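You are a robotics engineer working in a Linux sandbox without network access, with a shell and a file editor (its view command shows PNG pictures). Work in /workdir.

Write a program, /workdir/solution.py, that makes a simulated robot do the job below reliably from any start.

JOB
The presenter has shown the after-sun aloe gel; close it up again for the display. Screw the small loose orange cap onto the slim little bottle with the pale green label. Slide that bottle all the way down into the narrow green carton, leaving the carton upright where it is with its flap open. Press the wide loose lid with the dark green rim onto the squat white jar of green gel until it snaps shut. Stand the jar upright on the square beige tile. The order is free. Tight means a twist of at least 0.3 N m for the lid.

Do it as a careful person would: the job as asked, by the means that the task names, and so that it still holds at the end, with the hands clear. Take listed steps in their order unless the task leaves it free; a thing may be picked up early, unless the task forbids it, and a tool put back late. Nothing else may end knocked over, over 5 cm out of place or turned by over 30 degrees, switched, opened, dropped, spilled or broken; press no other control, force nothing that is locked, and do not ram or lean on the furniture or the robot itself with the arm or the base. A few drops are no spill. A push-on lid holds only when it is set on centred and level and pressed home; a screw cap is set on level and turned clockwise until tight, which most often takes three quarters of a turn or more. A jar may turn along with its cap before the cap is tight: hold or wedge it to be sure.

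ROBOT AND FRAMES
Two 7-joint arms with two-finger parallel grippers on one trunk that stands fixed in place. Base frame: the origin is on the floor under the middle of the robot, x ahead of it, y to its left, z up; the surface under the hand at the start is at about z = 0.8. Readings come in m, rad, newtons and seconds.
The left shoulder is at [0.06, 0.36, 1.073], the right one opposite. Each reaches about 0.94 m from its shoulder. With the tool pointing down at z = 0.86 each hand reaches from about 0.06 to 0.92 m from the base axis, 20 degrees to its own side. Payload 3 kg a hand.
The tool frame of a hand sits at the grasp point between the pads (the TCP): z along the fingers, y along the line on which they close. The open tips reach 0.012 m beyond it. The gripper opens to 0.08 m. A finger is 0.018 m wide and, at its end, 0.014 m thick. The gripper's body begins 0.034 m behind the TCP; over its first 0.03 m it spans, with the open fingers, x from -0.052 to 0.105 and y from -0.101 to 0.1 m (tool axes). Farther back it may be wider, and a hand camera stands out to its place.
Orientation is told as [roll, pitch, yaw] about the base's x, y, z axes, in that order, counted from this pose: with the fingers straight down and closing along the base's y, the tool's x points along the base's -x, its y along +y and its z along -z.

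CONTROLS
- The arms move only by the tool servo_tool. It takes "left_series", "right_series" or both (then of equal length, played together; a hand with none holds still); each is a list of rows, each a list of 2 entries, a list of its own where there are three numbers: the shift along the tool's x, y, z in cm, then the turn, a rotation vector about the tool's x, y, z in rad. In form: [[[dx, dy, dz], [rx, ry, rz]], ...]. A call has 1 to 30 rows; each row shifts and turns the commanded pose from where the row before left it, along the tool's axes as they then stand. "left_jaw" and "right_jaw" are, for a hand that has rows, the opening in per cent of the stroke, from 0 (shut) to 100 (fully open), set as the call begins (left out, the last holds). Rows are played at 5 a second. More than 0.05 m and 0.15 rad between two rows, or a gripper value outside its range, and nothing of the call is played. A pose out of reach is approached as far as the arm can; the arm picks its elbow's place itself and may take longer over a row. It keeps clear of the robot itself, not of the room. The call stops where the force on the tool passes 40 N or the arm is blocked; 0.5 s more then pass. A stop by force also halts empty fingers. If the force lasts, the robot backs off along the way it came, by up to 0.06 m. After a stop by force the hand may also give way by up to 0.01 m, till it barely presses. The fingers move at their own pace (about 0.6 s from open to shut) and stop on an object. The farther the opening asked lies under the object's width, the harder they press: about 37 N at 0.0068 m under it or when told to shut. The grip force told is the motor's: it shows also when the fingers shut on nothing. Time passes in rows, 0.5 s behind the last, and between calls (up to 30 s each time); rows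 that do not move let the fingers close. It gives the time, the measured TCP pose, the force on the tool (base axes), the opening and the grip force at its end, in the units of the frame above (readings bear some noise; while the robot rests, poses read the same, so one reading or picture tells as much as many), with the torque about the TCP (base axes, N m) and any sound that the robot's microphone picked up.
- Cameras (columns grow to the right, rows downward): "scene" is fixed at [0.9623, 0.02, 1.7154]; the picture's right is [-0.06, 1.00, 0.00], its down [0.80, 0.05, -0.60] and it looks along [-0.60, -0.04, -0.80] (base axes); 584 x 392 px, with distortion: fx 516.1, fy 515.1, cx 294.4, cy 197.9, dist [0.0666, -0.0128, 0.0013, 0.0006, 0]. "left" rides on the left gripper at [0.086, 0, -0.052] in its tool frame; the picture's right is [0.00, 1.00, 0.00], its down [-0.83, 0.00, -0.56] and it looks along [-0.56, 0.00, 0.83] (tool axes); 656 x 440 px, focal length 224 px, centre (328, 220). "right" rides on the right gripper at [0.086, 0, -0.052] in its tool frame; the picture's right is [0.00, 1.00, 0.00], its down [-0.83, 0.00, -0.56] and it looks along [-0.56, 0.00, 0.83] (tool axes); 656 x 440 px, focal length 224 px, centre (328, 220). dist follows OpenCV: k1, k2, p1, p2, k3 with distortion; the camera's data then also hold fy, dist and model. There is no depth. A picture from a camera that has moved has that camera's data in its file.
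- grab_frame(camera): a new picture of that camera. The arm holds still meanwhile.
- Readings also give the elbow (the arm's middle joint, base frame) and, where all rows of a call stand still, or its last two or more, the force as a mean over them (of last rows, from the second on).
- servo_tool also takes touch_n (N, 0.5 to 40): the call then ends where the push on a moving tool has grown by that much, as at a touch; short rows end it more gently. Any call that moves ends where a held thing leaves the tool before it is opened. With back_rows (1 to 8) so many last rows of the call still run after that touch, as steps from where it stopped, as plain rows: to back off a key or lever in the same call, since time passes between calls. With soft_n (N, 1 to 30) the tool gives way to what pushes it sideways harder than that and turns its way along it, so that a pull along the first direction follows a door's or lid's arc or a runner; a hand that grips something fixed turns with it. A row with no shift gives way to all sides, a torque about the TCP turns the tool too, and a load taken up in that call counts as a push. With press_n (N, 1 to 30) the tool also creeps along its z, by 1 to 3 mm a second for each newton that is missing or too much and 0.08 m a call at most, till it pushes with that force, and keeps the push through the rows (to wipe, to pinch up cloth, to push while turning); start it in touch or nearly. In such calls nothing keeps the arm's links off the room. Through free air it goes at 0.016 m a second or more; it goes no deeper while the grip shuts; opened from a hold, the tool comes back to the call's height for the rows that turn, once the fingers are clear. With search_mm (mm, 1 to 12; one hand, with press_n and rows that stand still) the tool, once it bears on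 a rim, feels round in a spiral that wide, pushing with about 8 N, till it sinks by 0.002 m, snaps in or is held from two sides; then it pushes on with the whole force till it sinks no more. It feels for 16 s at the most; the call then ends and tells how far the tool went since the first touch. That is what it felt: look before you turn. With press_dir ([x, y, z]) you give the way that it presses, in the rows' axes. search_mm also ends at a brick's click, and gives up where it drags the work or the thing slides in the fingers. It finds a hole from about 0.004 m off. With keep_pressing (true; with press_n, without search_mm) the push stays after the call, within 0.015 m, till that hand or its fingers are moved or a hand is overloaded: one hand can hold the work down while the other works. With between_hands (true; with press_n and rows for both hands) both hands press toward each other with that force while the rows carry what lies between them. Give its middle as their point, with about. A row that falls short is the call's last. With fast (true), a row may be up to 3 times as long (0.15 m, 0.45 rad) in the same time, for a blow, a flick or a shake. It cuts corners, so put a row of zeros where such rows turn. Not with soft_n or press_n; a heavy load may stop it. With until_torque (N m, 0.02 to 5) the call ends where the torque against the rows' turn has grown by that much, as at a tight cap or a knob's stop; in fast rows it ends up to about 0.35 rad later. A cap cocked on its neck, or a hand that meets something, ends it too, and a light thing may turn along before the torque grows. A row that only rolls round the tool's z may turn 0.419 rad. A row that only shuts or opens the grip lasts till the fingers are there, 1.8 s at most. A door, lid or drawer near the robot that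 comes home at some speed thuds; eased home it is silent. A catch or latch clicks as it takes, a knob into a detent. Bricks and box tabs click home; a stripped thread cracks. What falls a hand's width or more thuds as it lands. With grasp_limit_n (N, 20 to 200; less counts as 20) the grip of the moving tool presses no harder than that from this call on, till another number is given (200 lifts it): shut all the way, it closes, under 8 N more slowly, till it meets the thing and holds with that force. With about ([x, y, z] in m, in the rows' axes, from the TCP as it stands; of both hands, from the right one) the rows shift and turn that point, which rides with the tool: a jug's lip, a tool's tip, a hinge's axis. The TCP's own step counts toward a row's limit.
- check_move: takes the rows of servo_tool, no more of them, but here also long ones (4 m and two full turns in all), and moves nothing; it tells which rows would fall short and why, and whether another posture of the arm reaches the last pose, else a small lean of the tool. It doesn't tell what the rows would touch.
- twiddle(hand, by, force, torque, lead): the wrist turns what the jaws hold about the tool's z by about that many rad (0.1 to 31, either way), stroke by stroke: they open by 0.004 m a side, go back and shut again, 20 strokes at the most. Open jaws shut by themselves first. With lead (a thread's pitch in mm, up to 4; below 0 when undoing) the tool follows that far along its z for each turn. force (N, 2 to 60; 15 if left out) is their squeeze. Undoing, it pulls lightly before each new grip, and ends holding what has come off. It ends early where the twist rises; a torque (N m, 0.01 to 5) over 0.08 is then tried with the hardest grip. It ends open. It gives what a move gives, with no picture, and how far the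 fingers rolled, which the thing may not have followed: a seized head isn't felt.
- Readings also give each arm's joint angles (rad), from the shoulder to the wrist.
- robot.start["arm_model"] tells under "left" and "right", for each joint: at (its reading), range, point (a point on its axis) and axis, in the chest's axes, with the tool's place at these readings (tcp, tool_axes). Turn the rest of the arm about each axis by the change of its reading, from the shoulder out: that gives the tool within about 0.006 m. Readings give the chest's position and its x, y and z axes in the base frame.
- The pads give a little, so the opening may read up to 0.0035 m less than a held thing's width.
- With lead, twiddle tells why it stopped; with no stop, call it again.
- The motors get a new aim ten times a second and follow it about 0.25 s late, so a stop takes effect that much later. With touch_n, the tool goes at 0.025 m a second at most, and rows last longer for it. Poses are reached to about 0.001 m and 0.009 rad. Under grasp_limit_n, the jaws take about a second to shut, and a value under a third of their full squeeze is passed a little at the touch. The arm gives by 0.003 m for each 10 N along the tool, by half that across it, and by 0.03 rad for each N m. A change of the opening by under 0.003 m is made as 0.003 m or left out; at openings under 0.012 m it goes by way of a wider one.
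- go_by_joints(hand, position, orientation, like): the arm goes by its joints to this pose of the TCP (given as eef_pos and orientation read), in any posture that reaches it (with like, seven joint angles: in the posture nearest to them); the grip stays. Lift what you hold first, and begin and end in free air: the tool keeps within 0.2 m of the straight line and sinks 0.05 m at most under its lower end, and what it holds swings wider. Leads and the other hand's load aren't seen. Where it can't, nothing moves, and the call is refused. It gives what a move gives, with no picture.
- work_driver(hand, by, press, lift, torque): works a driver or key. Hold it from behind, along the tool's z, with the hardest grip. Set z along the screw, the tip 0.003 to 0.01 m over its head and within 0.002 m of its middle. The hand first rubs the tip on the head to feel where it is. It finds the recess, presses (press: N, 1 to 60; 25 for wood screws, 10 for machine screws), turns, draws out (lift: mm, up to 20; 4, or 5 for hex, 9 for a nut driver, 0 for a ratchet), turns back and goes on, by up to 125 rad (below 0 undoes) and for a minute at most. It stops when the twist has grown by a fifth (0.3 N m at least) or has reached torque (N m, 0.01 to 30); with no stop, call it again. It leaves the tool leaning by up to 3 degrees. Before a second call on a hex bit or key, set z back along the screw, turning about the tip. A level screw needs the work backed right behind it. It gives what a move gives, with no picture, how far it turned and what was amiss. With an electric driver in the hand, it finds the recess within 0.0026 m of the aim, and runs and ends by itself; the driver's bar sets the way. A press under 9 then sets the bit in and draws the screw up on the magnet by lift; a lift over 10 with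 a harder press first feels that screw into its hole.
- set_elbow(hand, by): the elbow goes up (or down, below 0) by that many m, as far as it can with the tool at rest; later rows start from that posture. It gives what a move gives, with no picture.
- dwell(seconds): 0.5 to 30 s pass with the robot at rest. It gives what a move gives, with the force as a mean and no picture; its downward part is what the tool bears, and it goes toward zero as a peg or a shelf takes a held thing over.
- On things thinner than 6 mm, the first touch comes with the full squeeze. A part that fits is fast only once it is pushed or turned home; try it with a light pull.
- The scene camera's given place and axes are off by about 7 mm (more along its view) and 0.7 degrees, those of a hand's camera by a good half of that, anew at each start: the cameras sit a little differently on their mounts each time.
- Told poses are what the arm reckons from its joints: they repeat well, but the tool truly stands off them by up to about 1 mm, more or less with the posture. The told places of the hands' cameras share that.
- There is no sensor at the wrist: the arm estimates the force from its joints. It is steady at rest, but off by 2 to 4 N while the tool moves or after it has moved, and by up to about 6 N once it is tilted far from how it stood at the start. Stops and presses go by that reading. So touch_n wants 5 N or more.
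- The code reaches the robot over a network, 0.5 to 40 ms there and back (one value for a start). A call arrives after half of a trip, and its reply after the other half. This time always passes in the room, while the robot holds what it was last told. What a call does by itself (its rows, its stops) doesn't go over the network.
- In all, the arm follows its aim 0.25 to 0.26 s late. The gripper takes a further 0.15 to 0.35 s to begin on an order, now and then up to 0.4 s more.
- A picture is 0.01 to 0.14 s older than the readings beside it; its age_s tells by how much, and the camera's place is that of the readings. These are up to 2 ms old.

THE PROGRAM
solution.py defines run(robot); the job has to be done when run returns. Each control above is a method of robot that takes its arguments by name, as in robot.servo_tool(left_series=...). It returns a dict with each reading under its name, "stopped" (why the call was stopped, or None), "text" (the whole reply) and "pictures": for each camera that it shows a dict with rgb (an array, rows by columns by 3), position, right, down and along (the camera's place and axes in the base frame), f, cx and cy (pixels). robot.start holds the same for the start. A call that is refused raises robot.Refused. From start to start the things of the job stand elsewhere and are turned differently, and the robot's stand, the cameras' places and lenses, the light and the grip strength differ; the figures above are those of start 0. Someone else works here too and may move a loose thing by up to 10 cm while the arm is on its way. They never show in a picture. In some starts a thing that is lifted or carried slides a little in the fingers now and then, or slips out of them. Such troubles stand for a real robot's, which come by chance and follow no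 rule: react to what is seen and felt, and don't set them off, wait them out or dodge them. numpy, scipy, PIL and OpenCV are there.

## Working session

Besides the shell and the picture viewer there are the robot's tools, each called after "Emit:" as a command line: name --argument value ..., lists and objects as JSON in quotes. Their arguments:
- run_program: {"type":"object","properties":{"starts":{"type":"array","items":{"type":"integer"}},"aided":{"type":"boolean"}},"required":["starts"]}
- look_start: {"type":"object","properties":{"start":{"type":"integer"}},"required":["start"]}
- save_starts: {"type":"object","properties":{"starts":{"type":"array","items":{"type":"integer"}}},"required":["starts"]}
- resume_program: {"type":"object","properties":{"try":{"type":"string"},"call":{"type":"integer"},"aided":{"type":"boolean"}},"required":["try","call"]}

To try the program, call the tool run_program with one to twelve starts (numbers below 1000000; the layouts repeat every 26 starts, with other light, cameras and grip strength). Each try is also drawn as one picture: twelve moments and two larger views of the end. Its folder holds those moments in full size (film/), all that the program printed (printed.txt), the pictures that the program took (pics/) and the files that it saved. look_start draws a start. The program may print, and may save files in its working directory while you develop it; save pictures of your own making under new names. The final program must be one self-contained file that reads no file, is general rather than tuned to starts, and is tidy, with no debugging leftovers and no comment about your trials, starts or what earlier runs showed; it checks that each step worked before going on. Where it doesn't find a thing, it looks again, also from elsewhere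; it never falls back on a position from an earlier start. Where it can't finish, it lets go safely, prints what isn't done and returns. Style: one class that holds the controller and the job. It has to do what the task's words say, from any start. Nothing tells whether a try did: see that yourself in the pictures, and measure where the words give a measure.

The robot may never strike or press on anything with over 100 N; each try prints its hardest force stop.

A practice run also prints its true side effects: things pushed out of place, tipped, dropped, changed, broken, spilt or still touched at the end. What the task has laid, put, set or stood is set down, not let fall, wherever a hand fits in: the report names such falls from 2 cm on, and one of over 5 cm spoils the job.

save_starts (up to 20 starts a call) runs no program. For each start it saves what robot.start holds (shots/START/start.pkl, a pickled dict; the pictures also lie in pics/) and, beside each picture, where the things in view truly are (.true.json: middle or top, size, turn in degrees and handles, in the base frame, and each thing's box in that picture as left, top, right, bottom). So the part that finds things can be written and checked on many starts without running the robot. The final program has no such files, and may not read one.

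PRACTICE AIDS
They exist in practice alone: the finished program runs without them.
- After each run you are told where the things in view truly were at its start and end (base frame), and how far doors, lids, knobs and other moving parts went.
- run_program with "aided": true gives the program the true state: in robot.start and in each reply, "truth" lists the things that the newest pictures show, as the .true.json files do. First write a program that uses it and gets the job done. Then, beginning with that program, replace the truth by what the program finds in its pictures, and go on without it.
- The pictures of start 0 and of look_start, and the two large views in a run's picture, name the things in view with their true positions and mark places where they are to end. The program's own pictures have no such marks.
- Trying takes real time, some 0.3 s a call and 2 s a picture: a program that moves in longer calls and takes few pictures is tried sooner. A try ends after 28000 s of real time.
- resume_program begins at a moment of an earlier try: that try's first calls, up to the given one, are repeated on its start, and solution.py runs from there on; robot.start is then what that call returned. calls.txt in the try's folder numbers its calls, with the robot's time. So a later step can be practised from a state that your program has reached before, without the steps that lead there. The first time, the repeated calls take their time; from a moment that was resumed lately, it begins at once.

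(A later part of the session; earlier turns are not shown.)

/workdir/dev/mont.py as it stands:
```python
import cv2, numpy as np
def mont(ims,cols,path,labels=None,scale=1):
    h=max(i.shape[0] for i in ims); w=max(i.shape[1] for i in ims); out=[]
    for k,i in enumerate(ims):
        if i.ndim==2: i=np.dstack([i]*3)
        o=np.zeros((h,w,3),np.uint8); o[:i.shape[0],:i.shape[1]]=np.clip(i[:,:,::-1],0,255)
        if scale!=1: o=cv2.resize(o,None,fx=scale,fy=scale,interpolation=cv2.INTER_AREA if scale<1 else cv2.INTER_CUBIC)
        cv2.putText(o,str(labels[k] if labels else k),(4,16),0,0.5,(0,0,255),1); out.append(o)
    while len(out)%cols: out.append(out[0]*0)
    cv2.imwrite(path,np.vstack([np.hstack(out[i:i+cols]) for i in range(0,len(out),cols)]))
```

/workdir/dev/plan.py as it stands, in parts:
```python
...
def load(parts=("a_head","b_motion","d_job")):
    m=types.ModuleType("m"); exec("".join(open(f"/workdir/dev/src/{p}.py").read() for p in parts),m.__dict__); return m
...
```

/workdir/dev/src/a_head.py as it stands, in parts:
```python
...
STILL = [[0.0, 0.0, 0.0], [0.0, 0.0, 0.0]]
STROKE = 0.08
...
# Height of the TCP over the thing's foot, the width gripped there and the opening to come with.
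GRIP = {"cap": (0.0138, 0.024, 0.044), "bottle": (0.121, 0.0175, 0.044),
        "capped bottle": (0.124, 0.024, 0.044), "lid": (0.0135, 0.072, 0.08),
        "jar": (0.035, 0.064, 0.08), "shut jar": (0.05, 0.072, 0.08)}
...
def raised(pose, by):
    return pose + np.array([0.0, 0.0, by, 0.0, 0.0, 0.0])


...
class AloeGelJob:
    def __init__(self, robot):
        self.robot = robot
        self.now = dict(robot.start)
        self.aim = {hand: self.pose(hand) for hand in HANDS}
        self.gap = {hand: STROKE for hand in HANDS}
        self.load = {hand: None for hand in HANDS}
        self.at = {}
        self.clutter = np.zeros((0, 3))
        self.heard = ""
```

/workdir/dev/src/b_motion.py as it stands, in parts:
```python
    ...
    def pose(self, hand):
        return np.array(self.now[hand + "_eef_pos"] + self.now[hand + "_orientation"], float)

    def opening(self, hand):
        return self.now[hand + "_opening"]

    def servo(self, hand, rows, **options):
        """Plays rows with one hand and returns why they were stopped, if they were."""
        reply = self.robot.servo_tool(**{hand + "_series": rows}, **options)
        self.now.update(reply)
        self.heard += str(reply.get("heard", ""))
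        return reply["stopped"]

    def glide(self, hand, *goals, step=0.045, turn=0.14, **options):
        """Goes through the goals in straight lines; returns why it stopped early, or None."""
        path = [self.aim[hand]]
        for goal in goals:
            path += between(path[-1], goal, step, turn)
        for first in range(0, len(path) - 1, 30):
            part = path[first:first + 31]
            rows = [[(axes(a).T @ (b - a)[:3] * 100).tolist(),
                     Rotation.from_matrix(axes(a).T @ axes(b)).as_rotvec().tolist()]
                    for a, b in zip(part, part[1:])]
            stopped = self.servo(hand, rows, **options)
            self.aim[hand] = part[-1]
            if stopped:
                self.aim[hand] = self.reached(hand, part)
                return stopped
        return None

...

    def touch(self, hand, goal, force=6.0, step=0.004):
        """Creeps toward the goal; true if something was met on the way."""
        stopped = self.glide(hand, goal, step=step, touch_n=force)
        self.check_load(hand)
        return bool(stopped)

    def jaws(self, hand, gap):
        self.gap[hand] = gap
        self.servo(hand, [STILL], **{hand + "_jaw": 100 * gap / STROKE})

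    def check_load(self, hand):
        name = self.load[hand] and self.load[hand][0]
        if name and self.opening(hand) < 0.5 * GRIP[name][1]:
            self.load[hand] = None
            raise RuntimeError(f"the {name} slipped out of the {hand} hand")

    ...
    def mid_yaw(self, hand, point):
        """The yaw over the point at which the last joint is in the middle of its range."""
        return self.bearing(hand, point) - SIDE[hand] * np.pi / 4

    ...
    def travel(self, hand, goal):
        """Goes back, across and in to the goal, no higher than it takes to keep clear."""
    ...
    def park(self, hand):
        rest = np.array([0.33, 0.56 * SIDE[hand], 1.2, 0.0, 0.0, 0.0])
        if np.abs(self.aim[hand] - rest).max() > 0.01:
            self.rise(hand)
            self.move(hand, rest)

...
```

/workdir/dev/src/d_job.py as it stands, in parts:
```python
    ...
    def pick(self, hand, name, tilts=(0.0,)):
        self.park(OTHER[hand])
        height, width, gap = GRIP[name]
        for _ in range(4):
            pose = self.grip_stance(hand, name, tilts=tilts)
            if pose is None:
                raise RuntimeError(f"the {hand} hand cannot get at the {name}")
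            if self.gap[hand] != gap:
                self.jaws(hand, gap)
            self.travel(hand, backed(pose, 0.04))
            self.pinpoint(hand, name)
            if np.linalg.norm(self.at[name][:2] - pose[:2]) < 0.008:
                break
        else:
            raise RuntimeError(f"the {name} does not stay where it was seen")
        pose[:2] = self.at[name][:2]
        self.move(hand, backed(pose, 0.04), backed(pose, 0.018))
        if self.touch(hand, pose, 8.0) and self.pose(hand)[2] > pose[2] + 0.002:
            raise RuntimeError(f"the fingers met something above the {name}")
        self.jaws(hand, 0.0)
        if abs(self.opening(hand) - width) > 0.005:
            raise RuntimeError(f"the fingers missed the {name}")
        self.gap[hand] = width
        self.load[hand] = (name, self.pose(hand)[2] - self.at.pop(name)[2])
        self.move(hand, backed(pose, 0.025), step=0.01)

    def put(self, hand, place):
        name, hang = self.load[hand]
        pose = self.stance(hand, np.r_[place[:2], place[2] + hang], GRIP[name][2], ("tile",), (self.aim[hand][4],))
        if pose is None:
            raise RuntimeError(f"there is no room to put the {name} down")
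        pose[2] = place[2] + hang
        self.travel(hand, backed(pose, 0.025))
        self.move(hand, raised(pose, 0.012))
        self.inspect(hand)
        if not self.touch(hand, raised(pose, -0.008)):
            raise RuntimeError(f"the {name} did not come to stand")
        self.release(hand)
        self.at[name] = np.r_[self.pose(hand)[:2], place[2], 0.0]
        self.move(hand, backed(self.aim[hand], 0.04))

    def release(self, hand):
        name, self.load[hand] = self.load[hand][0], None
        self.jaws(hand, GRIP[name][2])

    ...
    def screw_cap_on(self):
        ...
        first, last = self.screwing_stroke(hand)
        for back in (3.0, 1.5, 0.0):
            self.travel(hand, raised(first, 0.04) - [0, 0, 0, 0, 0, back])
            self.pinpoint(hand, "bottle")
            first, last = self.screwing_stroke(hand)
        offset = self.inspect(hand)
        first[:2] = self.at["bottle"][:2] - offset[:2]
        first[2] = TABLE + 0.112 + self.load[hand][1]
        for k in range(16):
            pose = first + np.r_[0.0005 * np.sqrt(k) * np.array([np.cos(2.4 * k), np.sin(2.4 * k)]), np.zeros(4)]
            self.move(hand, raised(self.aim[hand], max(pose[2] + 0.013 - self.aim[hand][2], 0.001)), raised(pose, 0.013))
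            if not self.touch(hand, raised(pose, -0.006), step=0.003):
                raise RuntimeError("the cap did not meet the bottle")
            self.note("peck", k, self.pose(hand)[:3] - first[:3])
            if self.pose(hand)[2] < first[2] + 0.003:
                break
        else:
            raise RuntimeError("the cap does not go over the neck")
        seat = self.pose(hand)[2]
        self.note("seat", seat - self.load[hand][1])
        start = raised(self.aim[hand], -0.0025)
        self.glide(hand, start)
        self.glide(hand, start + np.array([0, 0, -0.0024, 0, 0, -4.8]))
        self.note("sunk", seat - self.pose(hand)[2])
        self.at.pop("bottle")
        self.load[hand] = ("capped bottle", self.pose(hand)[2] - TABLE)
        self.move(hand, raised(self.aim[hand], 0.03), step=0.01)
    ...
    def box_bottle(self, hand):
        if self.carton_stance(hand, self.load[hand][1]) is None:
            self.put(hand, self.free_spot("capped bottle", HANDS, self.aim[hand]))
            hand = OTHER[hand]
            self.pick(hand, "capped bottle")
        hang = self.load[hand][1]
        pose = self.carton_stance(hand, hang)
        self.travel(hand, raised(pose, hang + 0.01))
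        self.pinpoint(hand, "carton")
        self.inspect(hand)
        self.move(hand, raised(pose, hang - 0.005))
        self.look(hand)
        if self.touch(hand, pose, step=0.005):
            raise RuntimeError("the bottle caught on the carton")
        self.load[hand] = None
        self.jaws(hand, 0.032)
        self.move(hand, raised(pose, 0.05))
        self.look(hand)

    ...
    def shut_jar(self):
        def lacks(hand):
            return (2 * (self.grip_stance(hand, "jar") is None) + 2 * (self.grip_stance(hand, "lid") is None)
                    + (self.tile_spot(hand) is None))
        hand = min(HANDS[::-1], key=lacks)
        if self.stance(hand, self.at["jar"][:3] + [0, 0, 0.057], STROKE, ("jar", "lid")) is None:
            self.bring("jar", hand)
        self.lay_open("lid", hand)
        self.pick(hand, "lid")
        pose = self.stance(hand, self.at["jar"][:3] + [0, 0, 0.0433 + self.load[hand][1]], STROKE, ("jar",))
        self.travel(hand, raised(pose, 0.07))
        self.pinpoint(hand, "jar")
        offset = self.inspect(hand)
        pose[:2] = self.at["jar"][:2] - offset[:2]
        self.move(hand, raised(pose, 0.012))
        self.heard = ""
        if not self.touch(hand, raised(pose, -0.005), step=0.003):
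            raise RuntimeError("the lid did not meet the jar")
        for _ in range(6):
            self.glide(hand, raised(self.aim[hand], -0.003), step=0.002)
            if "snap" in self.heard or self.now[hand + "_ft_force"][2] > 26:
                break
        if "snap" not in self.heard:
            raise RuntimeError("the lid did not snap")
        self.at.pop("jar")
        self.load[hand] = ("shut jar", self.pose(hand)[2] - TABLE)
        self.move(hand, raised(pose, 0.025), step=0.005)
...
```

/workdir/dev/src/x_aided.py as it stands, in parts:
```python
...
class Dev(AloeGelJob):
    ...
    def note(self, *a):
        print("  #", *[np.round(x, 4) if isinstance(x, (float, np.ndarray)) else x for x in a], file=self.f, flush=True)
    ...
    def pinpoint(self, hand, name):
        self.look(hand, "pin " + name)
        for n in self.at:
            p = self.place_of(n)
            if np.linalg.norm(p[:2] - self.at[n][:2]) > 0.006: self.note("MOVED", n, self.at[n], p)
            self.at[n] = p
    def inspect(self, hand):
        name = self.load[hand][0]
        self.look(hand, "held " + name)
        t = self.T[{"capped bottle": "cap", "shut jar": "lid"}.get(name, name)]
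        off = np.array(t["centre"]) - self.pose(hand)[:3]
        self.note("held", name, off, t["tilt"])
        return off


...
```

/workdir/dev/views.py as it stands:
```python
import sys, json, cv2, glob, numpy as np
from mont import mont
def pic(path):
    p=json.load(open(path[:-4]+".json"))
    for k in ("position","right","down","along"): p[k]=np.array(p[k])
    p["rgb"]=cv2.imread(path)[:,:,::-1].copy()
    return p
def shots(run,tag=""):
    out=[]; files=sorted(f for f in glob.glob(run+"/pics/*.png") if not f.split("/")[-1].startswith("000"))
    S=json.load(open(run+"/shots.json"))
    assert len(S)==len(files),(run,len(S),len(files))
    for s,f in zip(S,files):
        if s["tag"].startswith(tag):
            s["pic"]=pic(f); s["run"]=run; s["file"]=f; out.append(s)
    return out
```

```bash
cd /workdir; for s in 0 1 2 4 8 9 10 11; do echo == $s; grep -E "# (peck|MOVED|sunk)" runs/009_start$s/out.txt | tr -s ' ' | tr '\n' ';' | cut -c1-400; echo; done; for s in 1 8; do echo == $s; tail -n 14 runs/009_start$s/out.txt | cut -c1-250; done; echo == 2; tail -n 22 runs/009_start2/out.txt | cut -c1-280;  echo == 4; tail -n 6 runs/009_start4/out.txt | cut -c1-250; echo == 11; tail -n 12 runs/009_start11/out.txt | cut -c1-250
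```

```text
== 0
 # peck 0 [-0.0001 0.0012 0.0003]; # sunk 0.0026;

== 1
 # peck 0 [0.0003 0.0007 0.0098]; # peck 1 [0.0003 0.0016 0.0096]; # peck 2 [0.0003 0. 0.0002]; # sunk 0.0029;

== 2
 # peck 0 [-0.0006 0.0006 0. ]; # sunk 0.0029;

== 4
 # peck 0 [0.0003 0.0007 0.0001]; # sunk 0.0026;

== 8
 # peck 0 [0.0002 0. 0.0002]; # sunk 0.0027;

== 9
 # peck 0 [0.0004 0.0005 0.0089]; # peck 1 [0.0003 0.0006 0.0093]; # peck 2 [ 0.0009 -0.0002 -0.0002]; # sunk 0.0026;

== 10
 # peck 0 [ 0.0004 0.0003 -0.0002]; # sunk 0.0029;

== 11
 # peck 0 [ 0. -0.0002 0.009 ]; # peck 1 [-0.0002 -0.0009 0.0093]; # peck 2 [ 0.0002 -0.0019 0.0093]; # peck 3 [ 0.0001 -0.0005 -0.0001]; # sunk 0.0027;

== 1
86 t125 pick/jaws r [0.6503,0.0063,0.8123][-0.002,0.0,0.285] F[-0.6,-0.1,3.6] Tz0.07 o0.0705 g38.1   lid[0.651,0.007,0.805]y-90t0
87 t126 pick/move r [0.6502,0.006,0.8361][-0.002,0.0,0.286] F[0.1,1.3,-1.5] Tz-0.07 o0.0705 g38.0   lid[0.651,0.006,0.829]y-90t0
88 t130 travel/move r [0.5713,0.2517,0.9237][0.0,-0.002,0.433] F[-0.3,0.4,-0.4] Tz-0.01 o0.0705 g38.0   lid[0.572,0.252,0.916]y-81t0
  # held lid [ 0.0007  0.0003 -0.0077] 0
91 t131 shut_jar/move r [0.5708,0.2512,0.8653][0.0,0.0,0.433] F[-1.1,0.1,0.7] Tz0.18 o0.0705 g37.9   lid[0.572,0.252,0.858]y-81t0
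92 t133 shut_jar/touch r [0.5709,0.2516,0.8614][0.0,-0.002,0.433] F[-1.2,0.1,0.1] Tz0.13 o0.0705 g37.3 TOUCH  lid[0.572,0.252,0.854]y-81t0
93 t134 shut_jar r [0.5708,0.2515,0.8612][0.003,-0.004,0.433] F[-1.2,1.0,2.9] Tz0.08 o0.0705 g38.3   
94 t135 shut_jar r [0.571,0.2518,0.8611][0.005,-0.004,0.434] F[-2.2,0.1,8.0] Tz0.13 o0.0705 g37.9   lid[0.572,0.252,0.854]y-81t1
95 t136 shut_jar r [0.5712,0.2519,0.861][0.009,-0.005,0.435] F[-3.4,-1.6,12.6] Tz0.13 o0.0705 g38.0   lid[0.572,0.253,0.853]y-81t1
96 t136 shut_jar r [0.5718,0.2524,0.8609][0.01,-0.005,0.437] F[-4.8,-3.6,17.3] Tz0.19 o0.0705 g37.6   
97 t137 shut_jar r [0.572,0.2527,0.8608][0.014,-0.007,0.435] F[-4.4,-4.4,21.5] Tz0.14 o0.0705 g37.9   lid[0.573,0.253,0.853]y-81t1
98 t138 shut_jar r [0.5721,0.2531,0.8607][0.016,-0.009,0.436] F[-5.8,-5.6,24.4] Tz0.17 o0.0705 g37.6   jar[0.568,0.255,0.825]y178t0 lid[0.573,0.254,0.853]y-81t2
  # FAILED the lid did not snap
101 t141  l [0.3253,0.5611,1.1999][0.0,0.002,0.007] F[-0.6,0.9,-1.4] Tz0.2 o0.0324 g0.0   jar[0.569,0.255,0.825]y179t0
== 8
83 t132 pick/jaws r [0.6501,-0.045,0.8126][-0.003,0.0,0.396] F[-1.7,-1.4,-0.4] Tz0.11 o0.0711 g35.1   lid[0.652,-0.044,0.805]y-90t0
84 t133 pick/move r [0.6502,-0.0446,0.837][-0.003,0.0,0.396] F[-1.7,-2.1,0.0] Tz0.04 o0.0711 g35.2   lid[0.652,-0.044,0.829]y-90t0
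85 t137 travel/move r [0.4328,0.1515,0.9239][-0.005,0.002,0.672] F[-1.7,-0.2,-0.3] Tz0.1 o0.0702 g31.8   lid[0.434,0.153,0.916]y-83t0
  # held lid [ 0.0012  0.0015 -0.0079] 0
88 t138 shut_jar/move r [0.4318,0.1495,0.8664][-0.005,0.002,0.672] F[-1.5,-2.1,0.5] Tz0.25 o0.0702 g32.2   lid[0.433,0.151,0.859]y-83t0
89 t139 shut_jar/touch r [0.4316,0.1495,0.8613][-0.001,0.0,0.672] F[-1.5,-2.1,0.1] Tz0.23 o0.0702 g32.4 TOUCH  lid[0.433,0.151,0.854]y-83t0
90 t140 shut_jar r [0.4317,0.1498,0.8612][0.002,0.0,0.674] F[-2.1,-3.6,5.4] Tz0.27 o0.0702 g32.3   
91 t141 shut_jar r [0.4319,0.1499,0.8611][0.005,-0.002,0.674] F[-2.9,-3.6,10.7] Tz0.27 o0.0702 g32.7   jar[0.431,0.153,0.824]y28t0 lid[0.433,0.151,0.853]y-83t0
92 t142 shut_jar r [0.4323,0.1506,0.8606][0.008,-0.004,0.675] F[-4.1,-5.9,16.4] Tz0.3 o0.0702 g32.0   jar[0.431,0.153,0.825]y28t0 lid[0.433,0.152,0.853]y-83t1
93 t143 shut_jar r [0.4325,0.1511,0.8604][0.012,-0.007,0.676] F[-3.2,-5.5,20.1] Tz0.29 o0.0702 g31.8   lid[0.434,0.152,0.853]y-83t1
94 t144 shut_jar r [0.4326,0.1515,0.8604][0.016,-0.009,0.675] F[-4.7,-7.0,25.4] Tz0.29 o0.0702 g31.9   jar[0.431,0.154,0.825]y28t0 lid[0.434,0.153,0.853]y-83t2
95 t145 shut_jar r [0.4329,0.1531,0.8594][0.022,-0.012,0.675] F[-5.4,-6.7,29.7] Tz0.27 o0.0704 g32.1   jar[0.432,0.154,0.825]y28t2 lid[0.434,0.154,0.852]y-83t5
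  # FAILED the lid did not snap
98 t147  l [0.327,0.5603,1.1995][-0.004,0.002,0.002] F[-0.2,-0.7,-0.5] Tz0.13 o0.0324 g0.0  snap jar[0.433,0.153,0.826]y28t3 lid[0.434,0.153,0.849]y-83t4
== 2
64 t98 tighten_cap/jaws l [0.399,0.0004,1.0109][-0.002,0.0,-0.597] F[0.3,0.3,0.2] Tz0.02 o0.0227 g32.9   bottle[0.397,0.001,0.943]y43t0 cap[0.397,0.001,1.0]y-21t0
65 t100 tighten_cap/jaws r [0.3976,-0.0,0.9333][0.032,-1.45,1.532] F[4.9,4.5,2.4] Tz0.67 o0.0797 g0.0   
66 t102 tighten_cap/move r [0.3975,-0.1498,1.1584][0.042,-1.443,1.52] F[3.3,5.2,2.5] Tz0.57 o0.0797 g0.1   cap[0.397,0.002,0.999]y-21t0
67 t107 park/move r [0.3251,-0.5601,1.1995][0.005,0.003,-0.005] F[2.0,-0.2,0.8] Tz-0.08 o0.0797 g0.1   cap[0.397,0.001,1.0]y-21t0
68 t110 travel/move l [0.3922,0.2468,1.0862][0.0,-0.002,0.626] F[-0.3,-0.4,-1.1] Tz0.09 o0.0227 g33.1   bottle[0.391,0.246,1.019]y113t0 cap[0.391,0.246,1.075]y49t0
  # held capped bottle [-0.0012 -0.0008 -0.0112] 0
71 t111 box_bottle/move l [0.3917,0.2463,1.0711][0.002,0.0,0.626] F[-0.8,0.5,-0.3] Tz0.01 o0.0227 g33.1   bottle[0.39,0.246,1.004]y113t0 cap[0.39,0.245,1.06]y49t0
73 t116 box_bottle/touch l [0.3913,0.2464,0.9487][0.002,0.0,0.628] F[-0.4,0.0,0.1] Tz0.14 o0.0227 g32.7   bottle[0.39,0.245,0.881]y113t0 cap[0.39,0.245,0.938]y49t0
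74 t118 box_bottle/jaws l [0.3914,0.2463,0.9486][0.002,0.0,0.628] F[-0.5,0.0,1.0] Tz0.13 o0.0317 g0.0   bottle[0.39,0.245,0.863]y113t0 cap[0.39,0.245,0.919]y49t0
75 t119 box_bottle/move l [0.3916,0.2463,0.9982][0.002,0.0,0.628] F[-1.0,-0.8,-0.9] Tz-0.05 o0.0317 g0.1   
77 t120 park/rise l [0.3916,0.2464,1.0581][0.0,0.0,0.626] F[0.4,0.2,-0.6] Tz-0.06 o0.0317 g0.2   
78 t123 park/move l [0.3239,0.5606,1.198][-0.002,0.0,0.009] F[0.7,-0.4,-0.1] Tz-0.04 o0.0317 g0.0   
79 t127 travel/move r [0.5973,0.0088,0.8506][0.004,0.009,0.506] F[1.5,0.0,1.3] Tz0.04 o0.0797 g0.1   
81 t128 pick/move r [0.5971,0.0092,0.8293][0.002,0.005,0.506] F[1.8,1.3,1.5] Tz-0.08 o0.0797 g0.1   
82 t129 pick/touch r [0.5973,0.0095,0.8126][0.0,0.005,0.505] F[0.1,-0.2,4.6] Tz-0.08 o0.0797 g0.1   
83 t130 pick/jaws r [0.5976,0.0089,0.8125][-0.002,0.004,0.505] F[1.0,0.8,1.7] Tz0.02 o0.0739 g0.0 stopped in row 1 (right hand): the force on the tool passed its limit at 40 N (the readings are from after the stop); th  
84 t131 pick/move r [0.5982,0.0088,0.8371][-0.001,0.002,0.504] F[2.5,0.4,0.1] Tz-0.01 o0.0739 g0.0   
85 t134 travel/move r [0.5252,0.1907,0.9243][0.0,0.0,1.998] F[3.0,-1.9,1.1] Tz-0.08 o0.0739 g0.2   
  # held lid [ 0.0748 -0.1807 -0.1193] 0
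88 t136 shut_jar/move r [0.4562,0.3297,0.8985][0.073,-0.016,1.982] F[-0.6,4.4,33.0] Tz-0.67 o0.0739 g0.0   bottle[0.373,0.281,0.866]y117t35 carton[0.377,0.28,0.872]y-15t31 cap[0.357,0.309,0.912]y50t35
  # FAILED the right hand did not arrive: None
91 t138  l [0.3236,0.5599,1.1982][0.0,0.0,0.01] F[-0.6,0.2,-0.3] Tz-0.18 o0.0317 g0.0   bottle[0.373,0.28,0.866]y117t36 carton[0.377,0.279,0.871]y-15t33 cap[0.357,0.309,0.911]y50t36
== 4
62 t99 box_bottle/move l [0.5834,-0.1685,1.0006][0.002,-0.005,-1.553] F[0.2,0.4,0.5] Tz-0.05 o0.0328 g0.0   
64 t102 park/rise l [0.5829,-0.1687,1.06][0.002,-0.007,-1.553] F[0.2,0.0,0.8] Tz0.08 o0.0328 g0.1   
65 t107 park/move l [0.3282,0.5612,1.1985][-0.004,0.002,0.005] F[-0.8,-0.1,1.6] Tz0.0 o0.0328 g0.1   
66 t110 travel/move r [0.7958,-0.1459,0.847][0.005,0.007,0.188] F[0.1,-0.8,0.0] Tz0.0 o0.0799 g0.0   
  # FAILED the right hand did not arrive: None
69 t113  l [0.3278,0.5621,1.1989][-0.004,0.002,0.005] F[-2.0,-1.4,1.3] Tz0.05 o0.0328 g0.0   
== 11
85 t129 tighten_cap/jaws l [0.5974,0.0491,1.0056][-0.005,-0.005,-0.393] F[0.4,1.4,1.3] Tz-0.1 o0.0437 g0.1   bottle[0.596,0.05,0.943]y12t3 cap[0.597,0.053,1.0]y-62t3
86 t130 tighten_cap/move l [0.5975,0.0488,1.0111][-0.006,-0.006,-0.394] F[0.5,1.6,0.0] Tz-0.05 o0.0437 g0.2   
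87 t131 tighten_cap/jaws l [0.5979,0.0497,1.0112][-0.002,-0.007,-0.393] F[2.9,2.7,0.1] Tz-0.07 o0.0226 g35.5   bottle[0.595,0.05,0.943]y13t1 cap[0.596,0.05,1.0]y-62t1
88 t133 tighten_cap/jaws r [0.5959,0.0507,0.9329][0.098,-1.452,1.468] F[-0.1,-3.6,0.8] Tz-0.43 o0.08 g0.0   bottle[0.595,0.049,0.943]y13t1 cap[0.596,0.05,0.999]y-62t1
89 t135 tighten_cap/move r [0.5982,-0.1002,1.1572][0.109,-1.449,1.457] F[1.5,-4.6,-3.9] Tz-0.38 o0.08 g0.0   bottle[0.596,0.049,0.942]y13t1 cap[0.596,0.049,0.999]y-62t1
90 t140 park/move r [0.3262,-0.559,1.1996][0.007,0.014,-0.005] F[1.8,0.6,1.3] Tz-0.12 o0.08 g0.0   bottle[0.595,0.049,0.942]y13t1
91 t143 travel/move l [0.4102,0.0411,1.0852][-0.005,0.0,-0.215] F[0.9,0.6,0.7] Tz-0.01 o0.0226 g35.0   bottle[0.407,0.041,1.017]y23t1 cap[0.408,0.041,1.074]y-52t1
  # held capped bottle [-0.0012 -0.0001 -0.0112] 1
94 t144 box_bottle/move l [0.4101,0.0409,1.0702][-0.007,0.0,-0.215] F[0.3,0.3,-2.3] Tz0.17 o0.0226 g35.7   bottle[0.407,0.041,1.002]y23t1 cap[0.409,0.041,1.059]y-52t1
96 t149 box_bottle/touch l [0.411,0.0404,0.9499][-0.007,0.002,-0.215] F[0.4,1.0,-1.6] Tz0.18 o0.0226 g35.1 TOUCH  bottle[0.408,0.04,0.882]y23t1 cap[0.409,0.041,0.939]y-52t1 carton[0.41,0.041,0.868]y-77t0
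  # FAILED the bottle caught on the carton
99 t152  l [0.411,0.0404,0.95][-0.007,0.0,-0.215] F[0.5,1.0,-1.6] Tz0.18 o0.0226 g34.6   
```

```bash
cd /workdir; python3 - <<'E'
import re,glob,numpy as np
for f in sorted(glob.glob('runs/00[789]*/out.txt')):
    last={}
    for l in open(f):
        m=re.match(r'(\d+) t(\d+) (\S*) ([lr]) \[([^\]]*)\]',l)
        if not m: continue
        tcp=np.array(eval(m[5]))
        for n,c in re.findall(r' (cap|bottle|jar|lid|carton|tile)\[([^\]]*)\]',l):
            c=np.array(eval(c))
            if np.linalg.norm(c[:2]-tcp[:2])>0.03 and c[2]<0.87 and (n not in last or np.linalg.norm(c-last[n])>0.006): print(f[5:-8],l[:60],n,last.get(n),c)
            last[n]=c
E
for s in 0 9 10; do grep -E "shut_jar(/touch)? " runs/009_start$s/out.txt | cut -c1-200; done; grep -h -A9 "tighten_cap/twist" runs/009_start4/out.txt | cut -c1-290 | head -12
```

```text
008_start1 44 t61 screw_cap_on/move l [0.4208,0.259,0.9593][-0.004,-0.0 bottle [0.424 0.253 0.862] [0.421 0.197 0.815]
008_start4 33 t48 screw_cap_on l [0.5122,0.1856,0.9286][0.0,0.004,2.737 bottle [0.521 0.187 0.862] [0.565 0.17  0.834]
008_start4 34 t49 screw_cap_on/move l [0.512,0.1856,0.9591][0.0,0.003,2 bottle [0.565 0.17  0.834] [0.574 0.167 0.815]
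008_start8 53 t86 tighten_cap/move r [0.4006,-0.0515,0.9349][0.005,-1.4 bottle [ 0.44  -0.156  0.862] [ 0.424 -0.092  0.815]
009_start2 88 t136 shut_jar/move r [0.4562,0.3297,0.8985][0.073,-0.016, bottle [0.39  0.245 0.863] [0.373 0.281 0.866]
88 t133 shut_jar/touch r [0.5383,0.0539,0.8571][0.0,-0.004,0.611] F[-1.2,-2.0,2.8] Tz0.03 o0.0706 g36.7 TOUCH  jar[0.54,0.055,0.825]y-62t0 lid[0.54,0.055,0.849]y-40t0
89 t134 shut_jar r [0.5385,0.0541,0.8569][0.0,-0.005,0.611] F[-2.7,-3.5,8.3] Tz0.02 o0.0706 g37.1   
90 t135 shut_jar r [0.5385,0.0542,0.8568][-0.002,-0.007,0.611] F[-2.4,-4.4,13.7] Tz0.03 o0.0706 g36.6   jar[0.54,0.055,0.824]y-62t0
91 t136 shut_jar r [0.5385,0.0539,0.8559][-0.002,-0.005,0.611] F[-5.0,-4.8,17.5] Tz0.05 o0.0706 g36.2  snap jar[0.54,0.055,0.824]y-61t0 lid[0.54,0.055,0.848]y-40t0
105 t154 shut_jar/touch r [0.4802,0.0187,0.8575][-0.002,0.004,0.639] F[-0.2,-1.3,1.0] Tz0.1 o0.0704 g33.9 TOUCH  jar[0.481,0.019,0.825]y64t0 lid[0.481,0.019,0.85]y-68t0
106 t155 shut_jar r [0.4805,0.0191,0.8572][0.0,0.0,0.641] F[-1.1,-2.2,6.7] Tz0.11 o0.0704 g34.3   jar[0.481,0.02,0.825]y64t0 lid[0.481,0.02,0.849]y-68t0
107 t156 shut_jar r [0.4805,0.0189,0.856][0.0,0.0,0.641] F[-1.3,-3.3,11.1] Tz0.12 o0.0704 g33.9  snap jar[0.481,0.02,0.824]y64t0 lid[0.481,0.02,0.848]y-68t0
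76 t118 shut_jar/touch r [0.3812,0.1372,0.859][-0.002,-0.001,0.907] F[1.0,-1.5,-1.4] Tz0.17 o0.0704 g30.2 TOUCH  jar[0.381,0.137,0.825]y-136t0 lid[0.381,0.138,0.849]y-68t0
77 t118 shut_jar r [0.3809,0.1371,0.8588][-0.002,-0.003,0.907] F[0.8,-1.3,4.1] Tz0.08 o0.0704 g30.7   
78 t120 shut_jar r [0.3809,0.1374,0.8586][-0.002,-0.005,0.908] F[0.8,-2.5,9.8] Tz0.08 o0.0704 g30.2   jar[0.381,0.137,0.824]y-136t0
79 t120 shut_jar r [0.3808,0.1371,0.8578][-0.003,-0.003,0.908] F[-1.0,-4.7,15.0] Tz0.2 o0.0704 g29.7  snap jar[0.381,0.138,0.824]y-136t0 lid[0.381,0.138,0.848]y-68t0
42 t69 tighten_cap/twist l [0.3992,0.0514,1.0071][-0.003,0.002,0.117] F[-2.6,0.1,0.8] Tz-0.11 o0.0228 g29.0 stopped in row 6 (left hand): the torque grew by the amount asked; the commanded pose is now the measured one  bottle[0.399,0.051,0.946]y-159t1 cap[0.4,0.051,1.002]y-41t1
43 t70 tighten_cap/twist l [0.3991,0.0514,1.0072][-0.002,0.002,-0.033] F[0.2,0.3,-0.2] Tz0.46 o0.023 g28.7   bottle[0.399,0.051,0.946]y-161t1 cap[0.4,0.051,1.002]y-49t0
44 t71 tighten_cap/twist l [0.399,0.0521,1.007][0.0,0.002,-0.197] F[-1.1,3.4,1.2] Tz0.52 o0.023 g28.5   bottle[0.399,0.052,0.946]y-167t0 cap[0.4,0.052,1.002]y-56t0
45 t72 tighten_cap/twist l [0.3992,0.052,1.007][0.003,0.005,-0.36] F[-0.8,3.3,0.7] Tz0.31 o0.023 g29.6   bottle[0.4,0.052,0.946]y-167t1 cap[0.401,0.052,1.002]y-56t1
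46 t74 tighten_cap/twist l [0.3988,0.0523,1.0071][0.002,0.002,-0.517] F[-2.6,3.4,0.5] Tz0.55 o0.0228 g29.0   bottle[0.401,0.051,0.945]y-167t1 cap[0.401,0.051,1.002]y-56t1
47 t75 tighten_cap/twist l [0.3993,0.052,1.007][0.005,0.007,-0.672] F[-1.8,2.4,0.4] Tz0.47 o0.0227 g29.4   bottle[0.4,0.051,0.945]y-168t1 cap[0.401,0.05,1.002]y-63t1
48 t75 tighten_cap/twist l [0.3988,0.0525,1.0069][0.003,0.002,-0.658] F[-2.3,2.7,0.8] Tz0.17 o0.0227 g28.8   bottle[0.4,0.052,0.945]y-168t1 cap[0.401,0.051,1.002]y-62t1
49 t76 tighten_cap/jaws l [0.3994,0.0509,1.0073][-0.003,-0.002,-0.648] F[-0.3,0.5,0.3] Tz0.04 o0.0437 g0.0   bottle[0.399,0.053,0.945]y-167t1 cap[0.4,0.052,1.002]y-61t1
50 t77 tighten_cap/move l [0.3991,0.0513,1.0121][-0.003,-0.002,-0.648] F[-1.0,-0.6,0.5] Tz0.06 o0.0437 g0.0   bottle[0.399,0.053,0.946]y-167t1
51 t79 tighten_cap/jaws l [0.3993,0.0514,1.0122][-0.003,-0.002,-0.648] F[-0.2,-0.4,1.1] Tz0.04 o0.0227 g29.7   bottle[0.399,0.053,0.945]y-167t1 cap[0.4,0.051,1.002]y-61t1
52 t80 tighten_cap/jaws r [0.399,0.0479,0.933][0.061,-1.454,1.499] F[-0.5,-0.7,0.0] Tz-0.05 o0.0799 g0.1   cap[0.399,0.051,1.002]y-61t1
53 t82 tighten_cap/move r [0.3994,-0.1029,1.1571][0.079,-1.45,1.48] F[-0.6,-0.2,0.0] Tz-0.01 o0.0799 g0.1   
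```

```bash
cd /workdir/dev; python3 - <<'E'
from views import *
S=shots("/workdir/runs/009_start9")
S=[s for s in S if s["tag"]!="survey"]
print([(s["tag"],s["cam"][0]) for s in S])
seen=[];ims=[];lab=[]
for a,b in zip(S,S[1:]+[None]):
    if b and a["pose"]==b["pose"] and a["cam"]==b["cam"]: continue
    ims.append(a["pic"]["rgb"]); lab.append(a["tag"])
print(len(ims))
mont(ims[:20],4,"v/a.png",lab,0.7)
E
```

```text
[('pin bottle', 'l'), ('held bottle', 'l'), ('pin cap', 'l'), ('pin bottle', 'l'), ('pin bottle', 'l'), ('pin bottle', 'l'), ('held cap', 'l'), ('held capped bottle', 'l'), ('look', 'r'), ('held capped bottle', 'l'), ('look', 'r'), ('held capped bottle', 'l'), ('pin carton', 'l'), ('held capped bottle', 'l'), ('look', 'l'), ('look', 'l'), ('pin jar', 'r'), ('held jar', 'r'), ('pin lid', 'r'), ('pin jar', 'r'), ('held lid', 'r'), ('pin tile', 'r'), ('held shut jar', 'r'), ('look', 'r')]
21
```

View /workdir/dev/v/a.png

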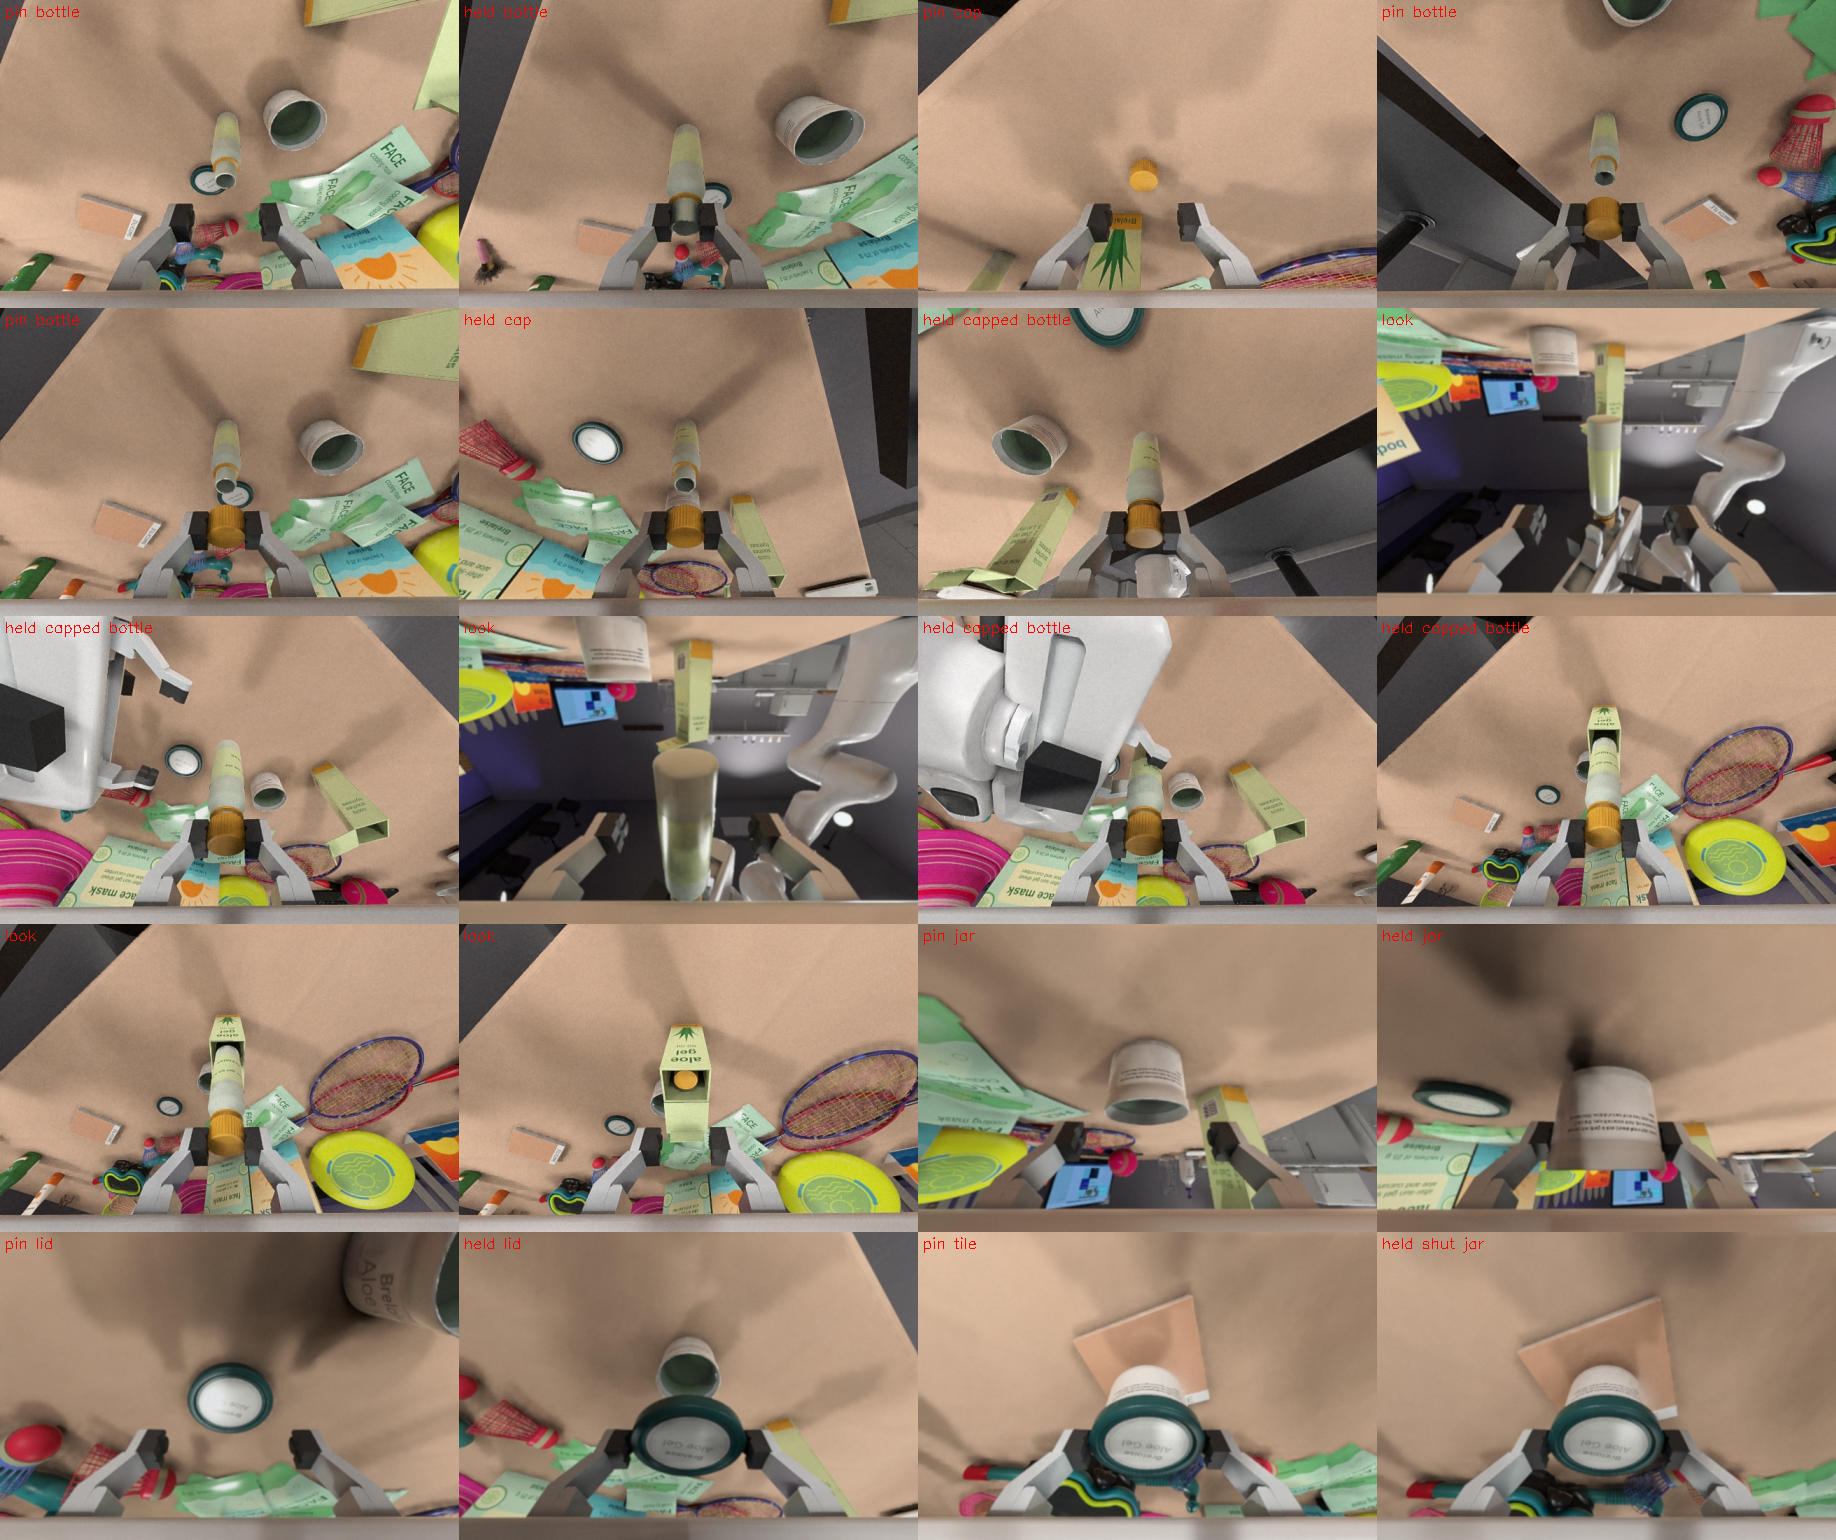

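```bash
cd /workdir/dev; python3 - <<'E'
b=open('src/b_motion.py').read()
b=b.replace('''        return np.array(self.now[hand + "_eef_pos"] + self.now[hand + "_orientation"], float)
''','''        """The measured pose, its yaw counted on through the wrist's whole range."""
        pose = np.array(self.now[hand + "_eef_pos"] + self.now[hand + "_orientation"], float)
        pose[5] += 2 * np.pi * np.round((self.mid_yaw(hand, pose) - pose[5]) / (2 * np.pi))
        return pose
''')
i=b.index("            self.aim[hand] = part[-1]"); j=b.index("    def touch(")
b=b[:i]+'''            self.aim[hand] = self.pose(hand) if stopped else part[-1]
            if stopped:
                return stopped
        return None

    def move(self, hand, *goals, **options):
        """A move through free air, which has to arrive."""
        for way in (goals, goals[-1:]):
            stopped = self.glide(hand, *way, **options)
            self.check_load(hand)
            miss = self.pose(hand) - self.aim[hand]
            if stopped or np.linalg.norm(miss[:3]) > 0.012:
                raise RuntimeError(f"the {hand} hand did not arrive: {stopped or 'out of reach'}")
            self.aim[hand] = self.aim[hand] + 0.6 * miss
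            if np.linalg.norm(miss[:3]) < 0.0025:
                return

'''+b[j:]
b=b.replace('''        self.servo(hand, [STILL], **{hand + "_jaw": 100 * gap / STROKE})
''','''        if self.servo(hand, [STILL], **{hand + "_jaw": 100 * gap / STROKE}):
            self.aim[hand] = self.pose(hand)
            raise RuntimeError(f"the {hand} fingers met something")
''')
b=b.replace("if np.abs(self.aim[hand] - rest).max() > 0.01:","if np.abs(self.aim[hand] - rest).max() > 0.03:")
open('src/b_motion.py','w').write(b)
a=open('src/a_head.py').read()
a=a.replace('"cap": (0.0138,','"cap": (0.0142,').replace('"lid": (0.0135,','"lid": (0.0142,')
open('src/a_head.py','w').write(a)
d=open('src/d_job.py').read()
d=d.replace('''        if self.touch(hand, pose, 8.0) and self.pose(hand)[2] > pose[2] + 0.002:
            raise RuntimeError(f"the fingers met something above the {name}")
''','''        if self.touch(hand, pose, 8.0) and self.pose(hand)[2] > pose[2] + 0.002:
            raise RuntimeError(f"the fingers met something above the {name}")
        if self.pose(hand)[2] < pose[2] - 0.001:
            self.move(hand, raised(self.aim[hand], 0.001))
''')
d=d.replace("abs(self.opening(hand) - width) > 0.005","not -0.004 < self.opening(hand) - width < 0.001")
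i=d.index("        for k in range(16):"); j=d.index("        seat = self.pose(hand)[2]")
d=d[:i]+"        self.set_on(hand, first, 0.0095)\n"+d[j:]
d=d.replace('''    def release(self, hand):''','''    def set_on(self, hand, seat, depth):
        """Lowers a cap or lid at points ever farther round its seat, till it sinks past the rim."""
        name = self.load[hand][0]
        for k in range(20):
            pose = seat + np.r_[0.0005 * np.sqrt(k) * np.array([np.cos(2.4 * k), np.sin(2.4 * k)]), np.zeros(4)]
            over = raised(pose, depth + 0.004)
            self.move(hand, raised(self.aim[hand], over[2] - self.aim[hand][2]) if k else raised(over, 0.01), over)
            if not self.touch(hand, raised(pose, -0.006), step=0.003):
                raise RuntimeError(f"there is nothing under the {name}")
            self.note("peck", k, self.pose(hand)[:3] - seat[:3])
            if self.pose(hand)[2] < seat[2] + 0.5 * depth:
                return
        raise RuntimeError(f"the {name} does not go over the rim")

    def release(self, hand):''')
d=d.replace("[0, 0, 0.0433 + self.load[hand][1]]","[0, 0, 0.0448 + self.load[hand][1]]")
d=d.replace('''        self.travel(hand, raised(pose, 0.07))
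        self.pinpoint(hand, "jar")
''','''        self.travel(hand, raised(pose, 0.07))
        self.pinpoint(hand, "jar")
        self.move(hand, raised(pose, 0.03))
        self.pinpoint(hand, "jar")
''')
i=d.index("        self.move(hand, raised(pose, 0.012))\n        self.heard"); j=d.index("        for _ in range(6):")
d=d[:i]+'''        self.heard = ""
        self.set_on(hand, pose, 0.0045)
'''+d[j:]
d=d.replace('''        if self.touch(hand, pose, step=0.005):
''','''        if self.touch(hand, pose, step=0.005) and self.pose(hand)[2] > pose[2] + 0.005:
''')
d=d.replace('''        self.pinpoint(hand, "carton")
        self.inspect(hand)
''','''        self.pinpoint(hand, "carton")
        self.inspect(hand)
        pose[:2] = self.at["carton"][:2]
''')
open('src/d_job.py','w').write(d)
x=open('src/x_aided.py').read()
x=x.replace("        return off\n","        if np.linalg.norm(off[:2]) > 0.015: raise RuntimeError('lost ' + name)\n        return off\n")
open('src/x_aided.py','w').write(x)
E
cat src/a_head.py src/b_motion.py src/d_job.py src/x_aided.py > ../solution.py; python3 plan.py | head -2
```

```text
0 cap:-- bottle:LR jar:LR lid:LR stroke:LR carton:LR tile:-R cap-b 53 cap-c 473 cap-j 251 b-c 521 j-c 240 j-b 293 t-c 152 l-c 168 cap [0.43 0.28] carton [ 0.52 -0.18 -0.37]
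1 cap:l- bottle:LR jar:LR lid:LR stroke:-- carton:LR tile:LR cap-b 79 cap-c 225 cap-j 116 b-c 177 j-c 150 j-b 130 t-c 324 l-c 159 cap [0.48 0.33] carton [0.53 0.11 1.54]
```

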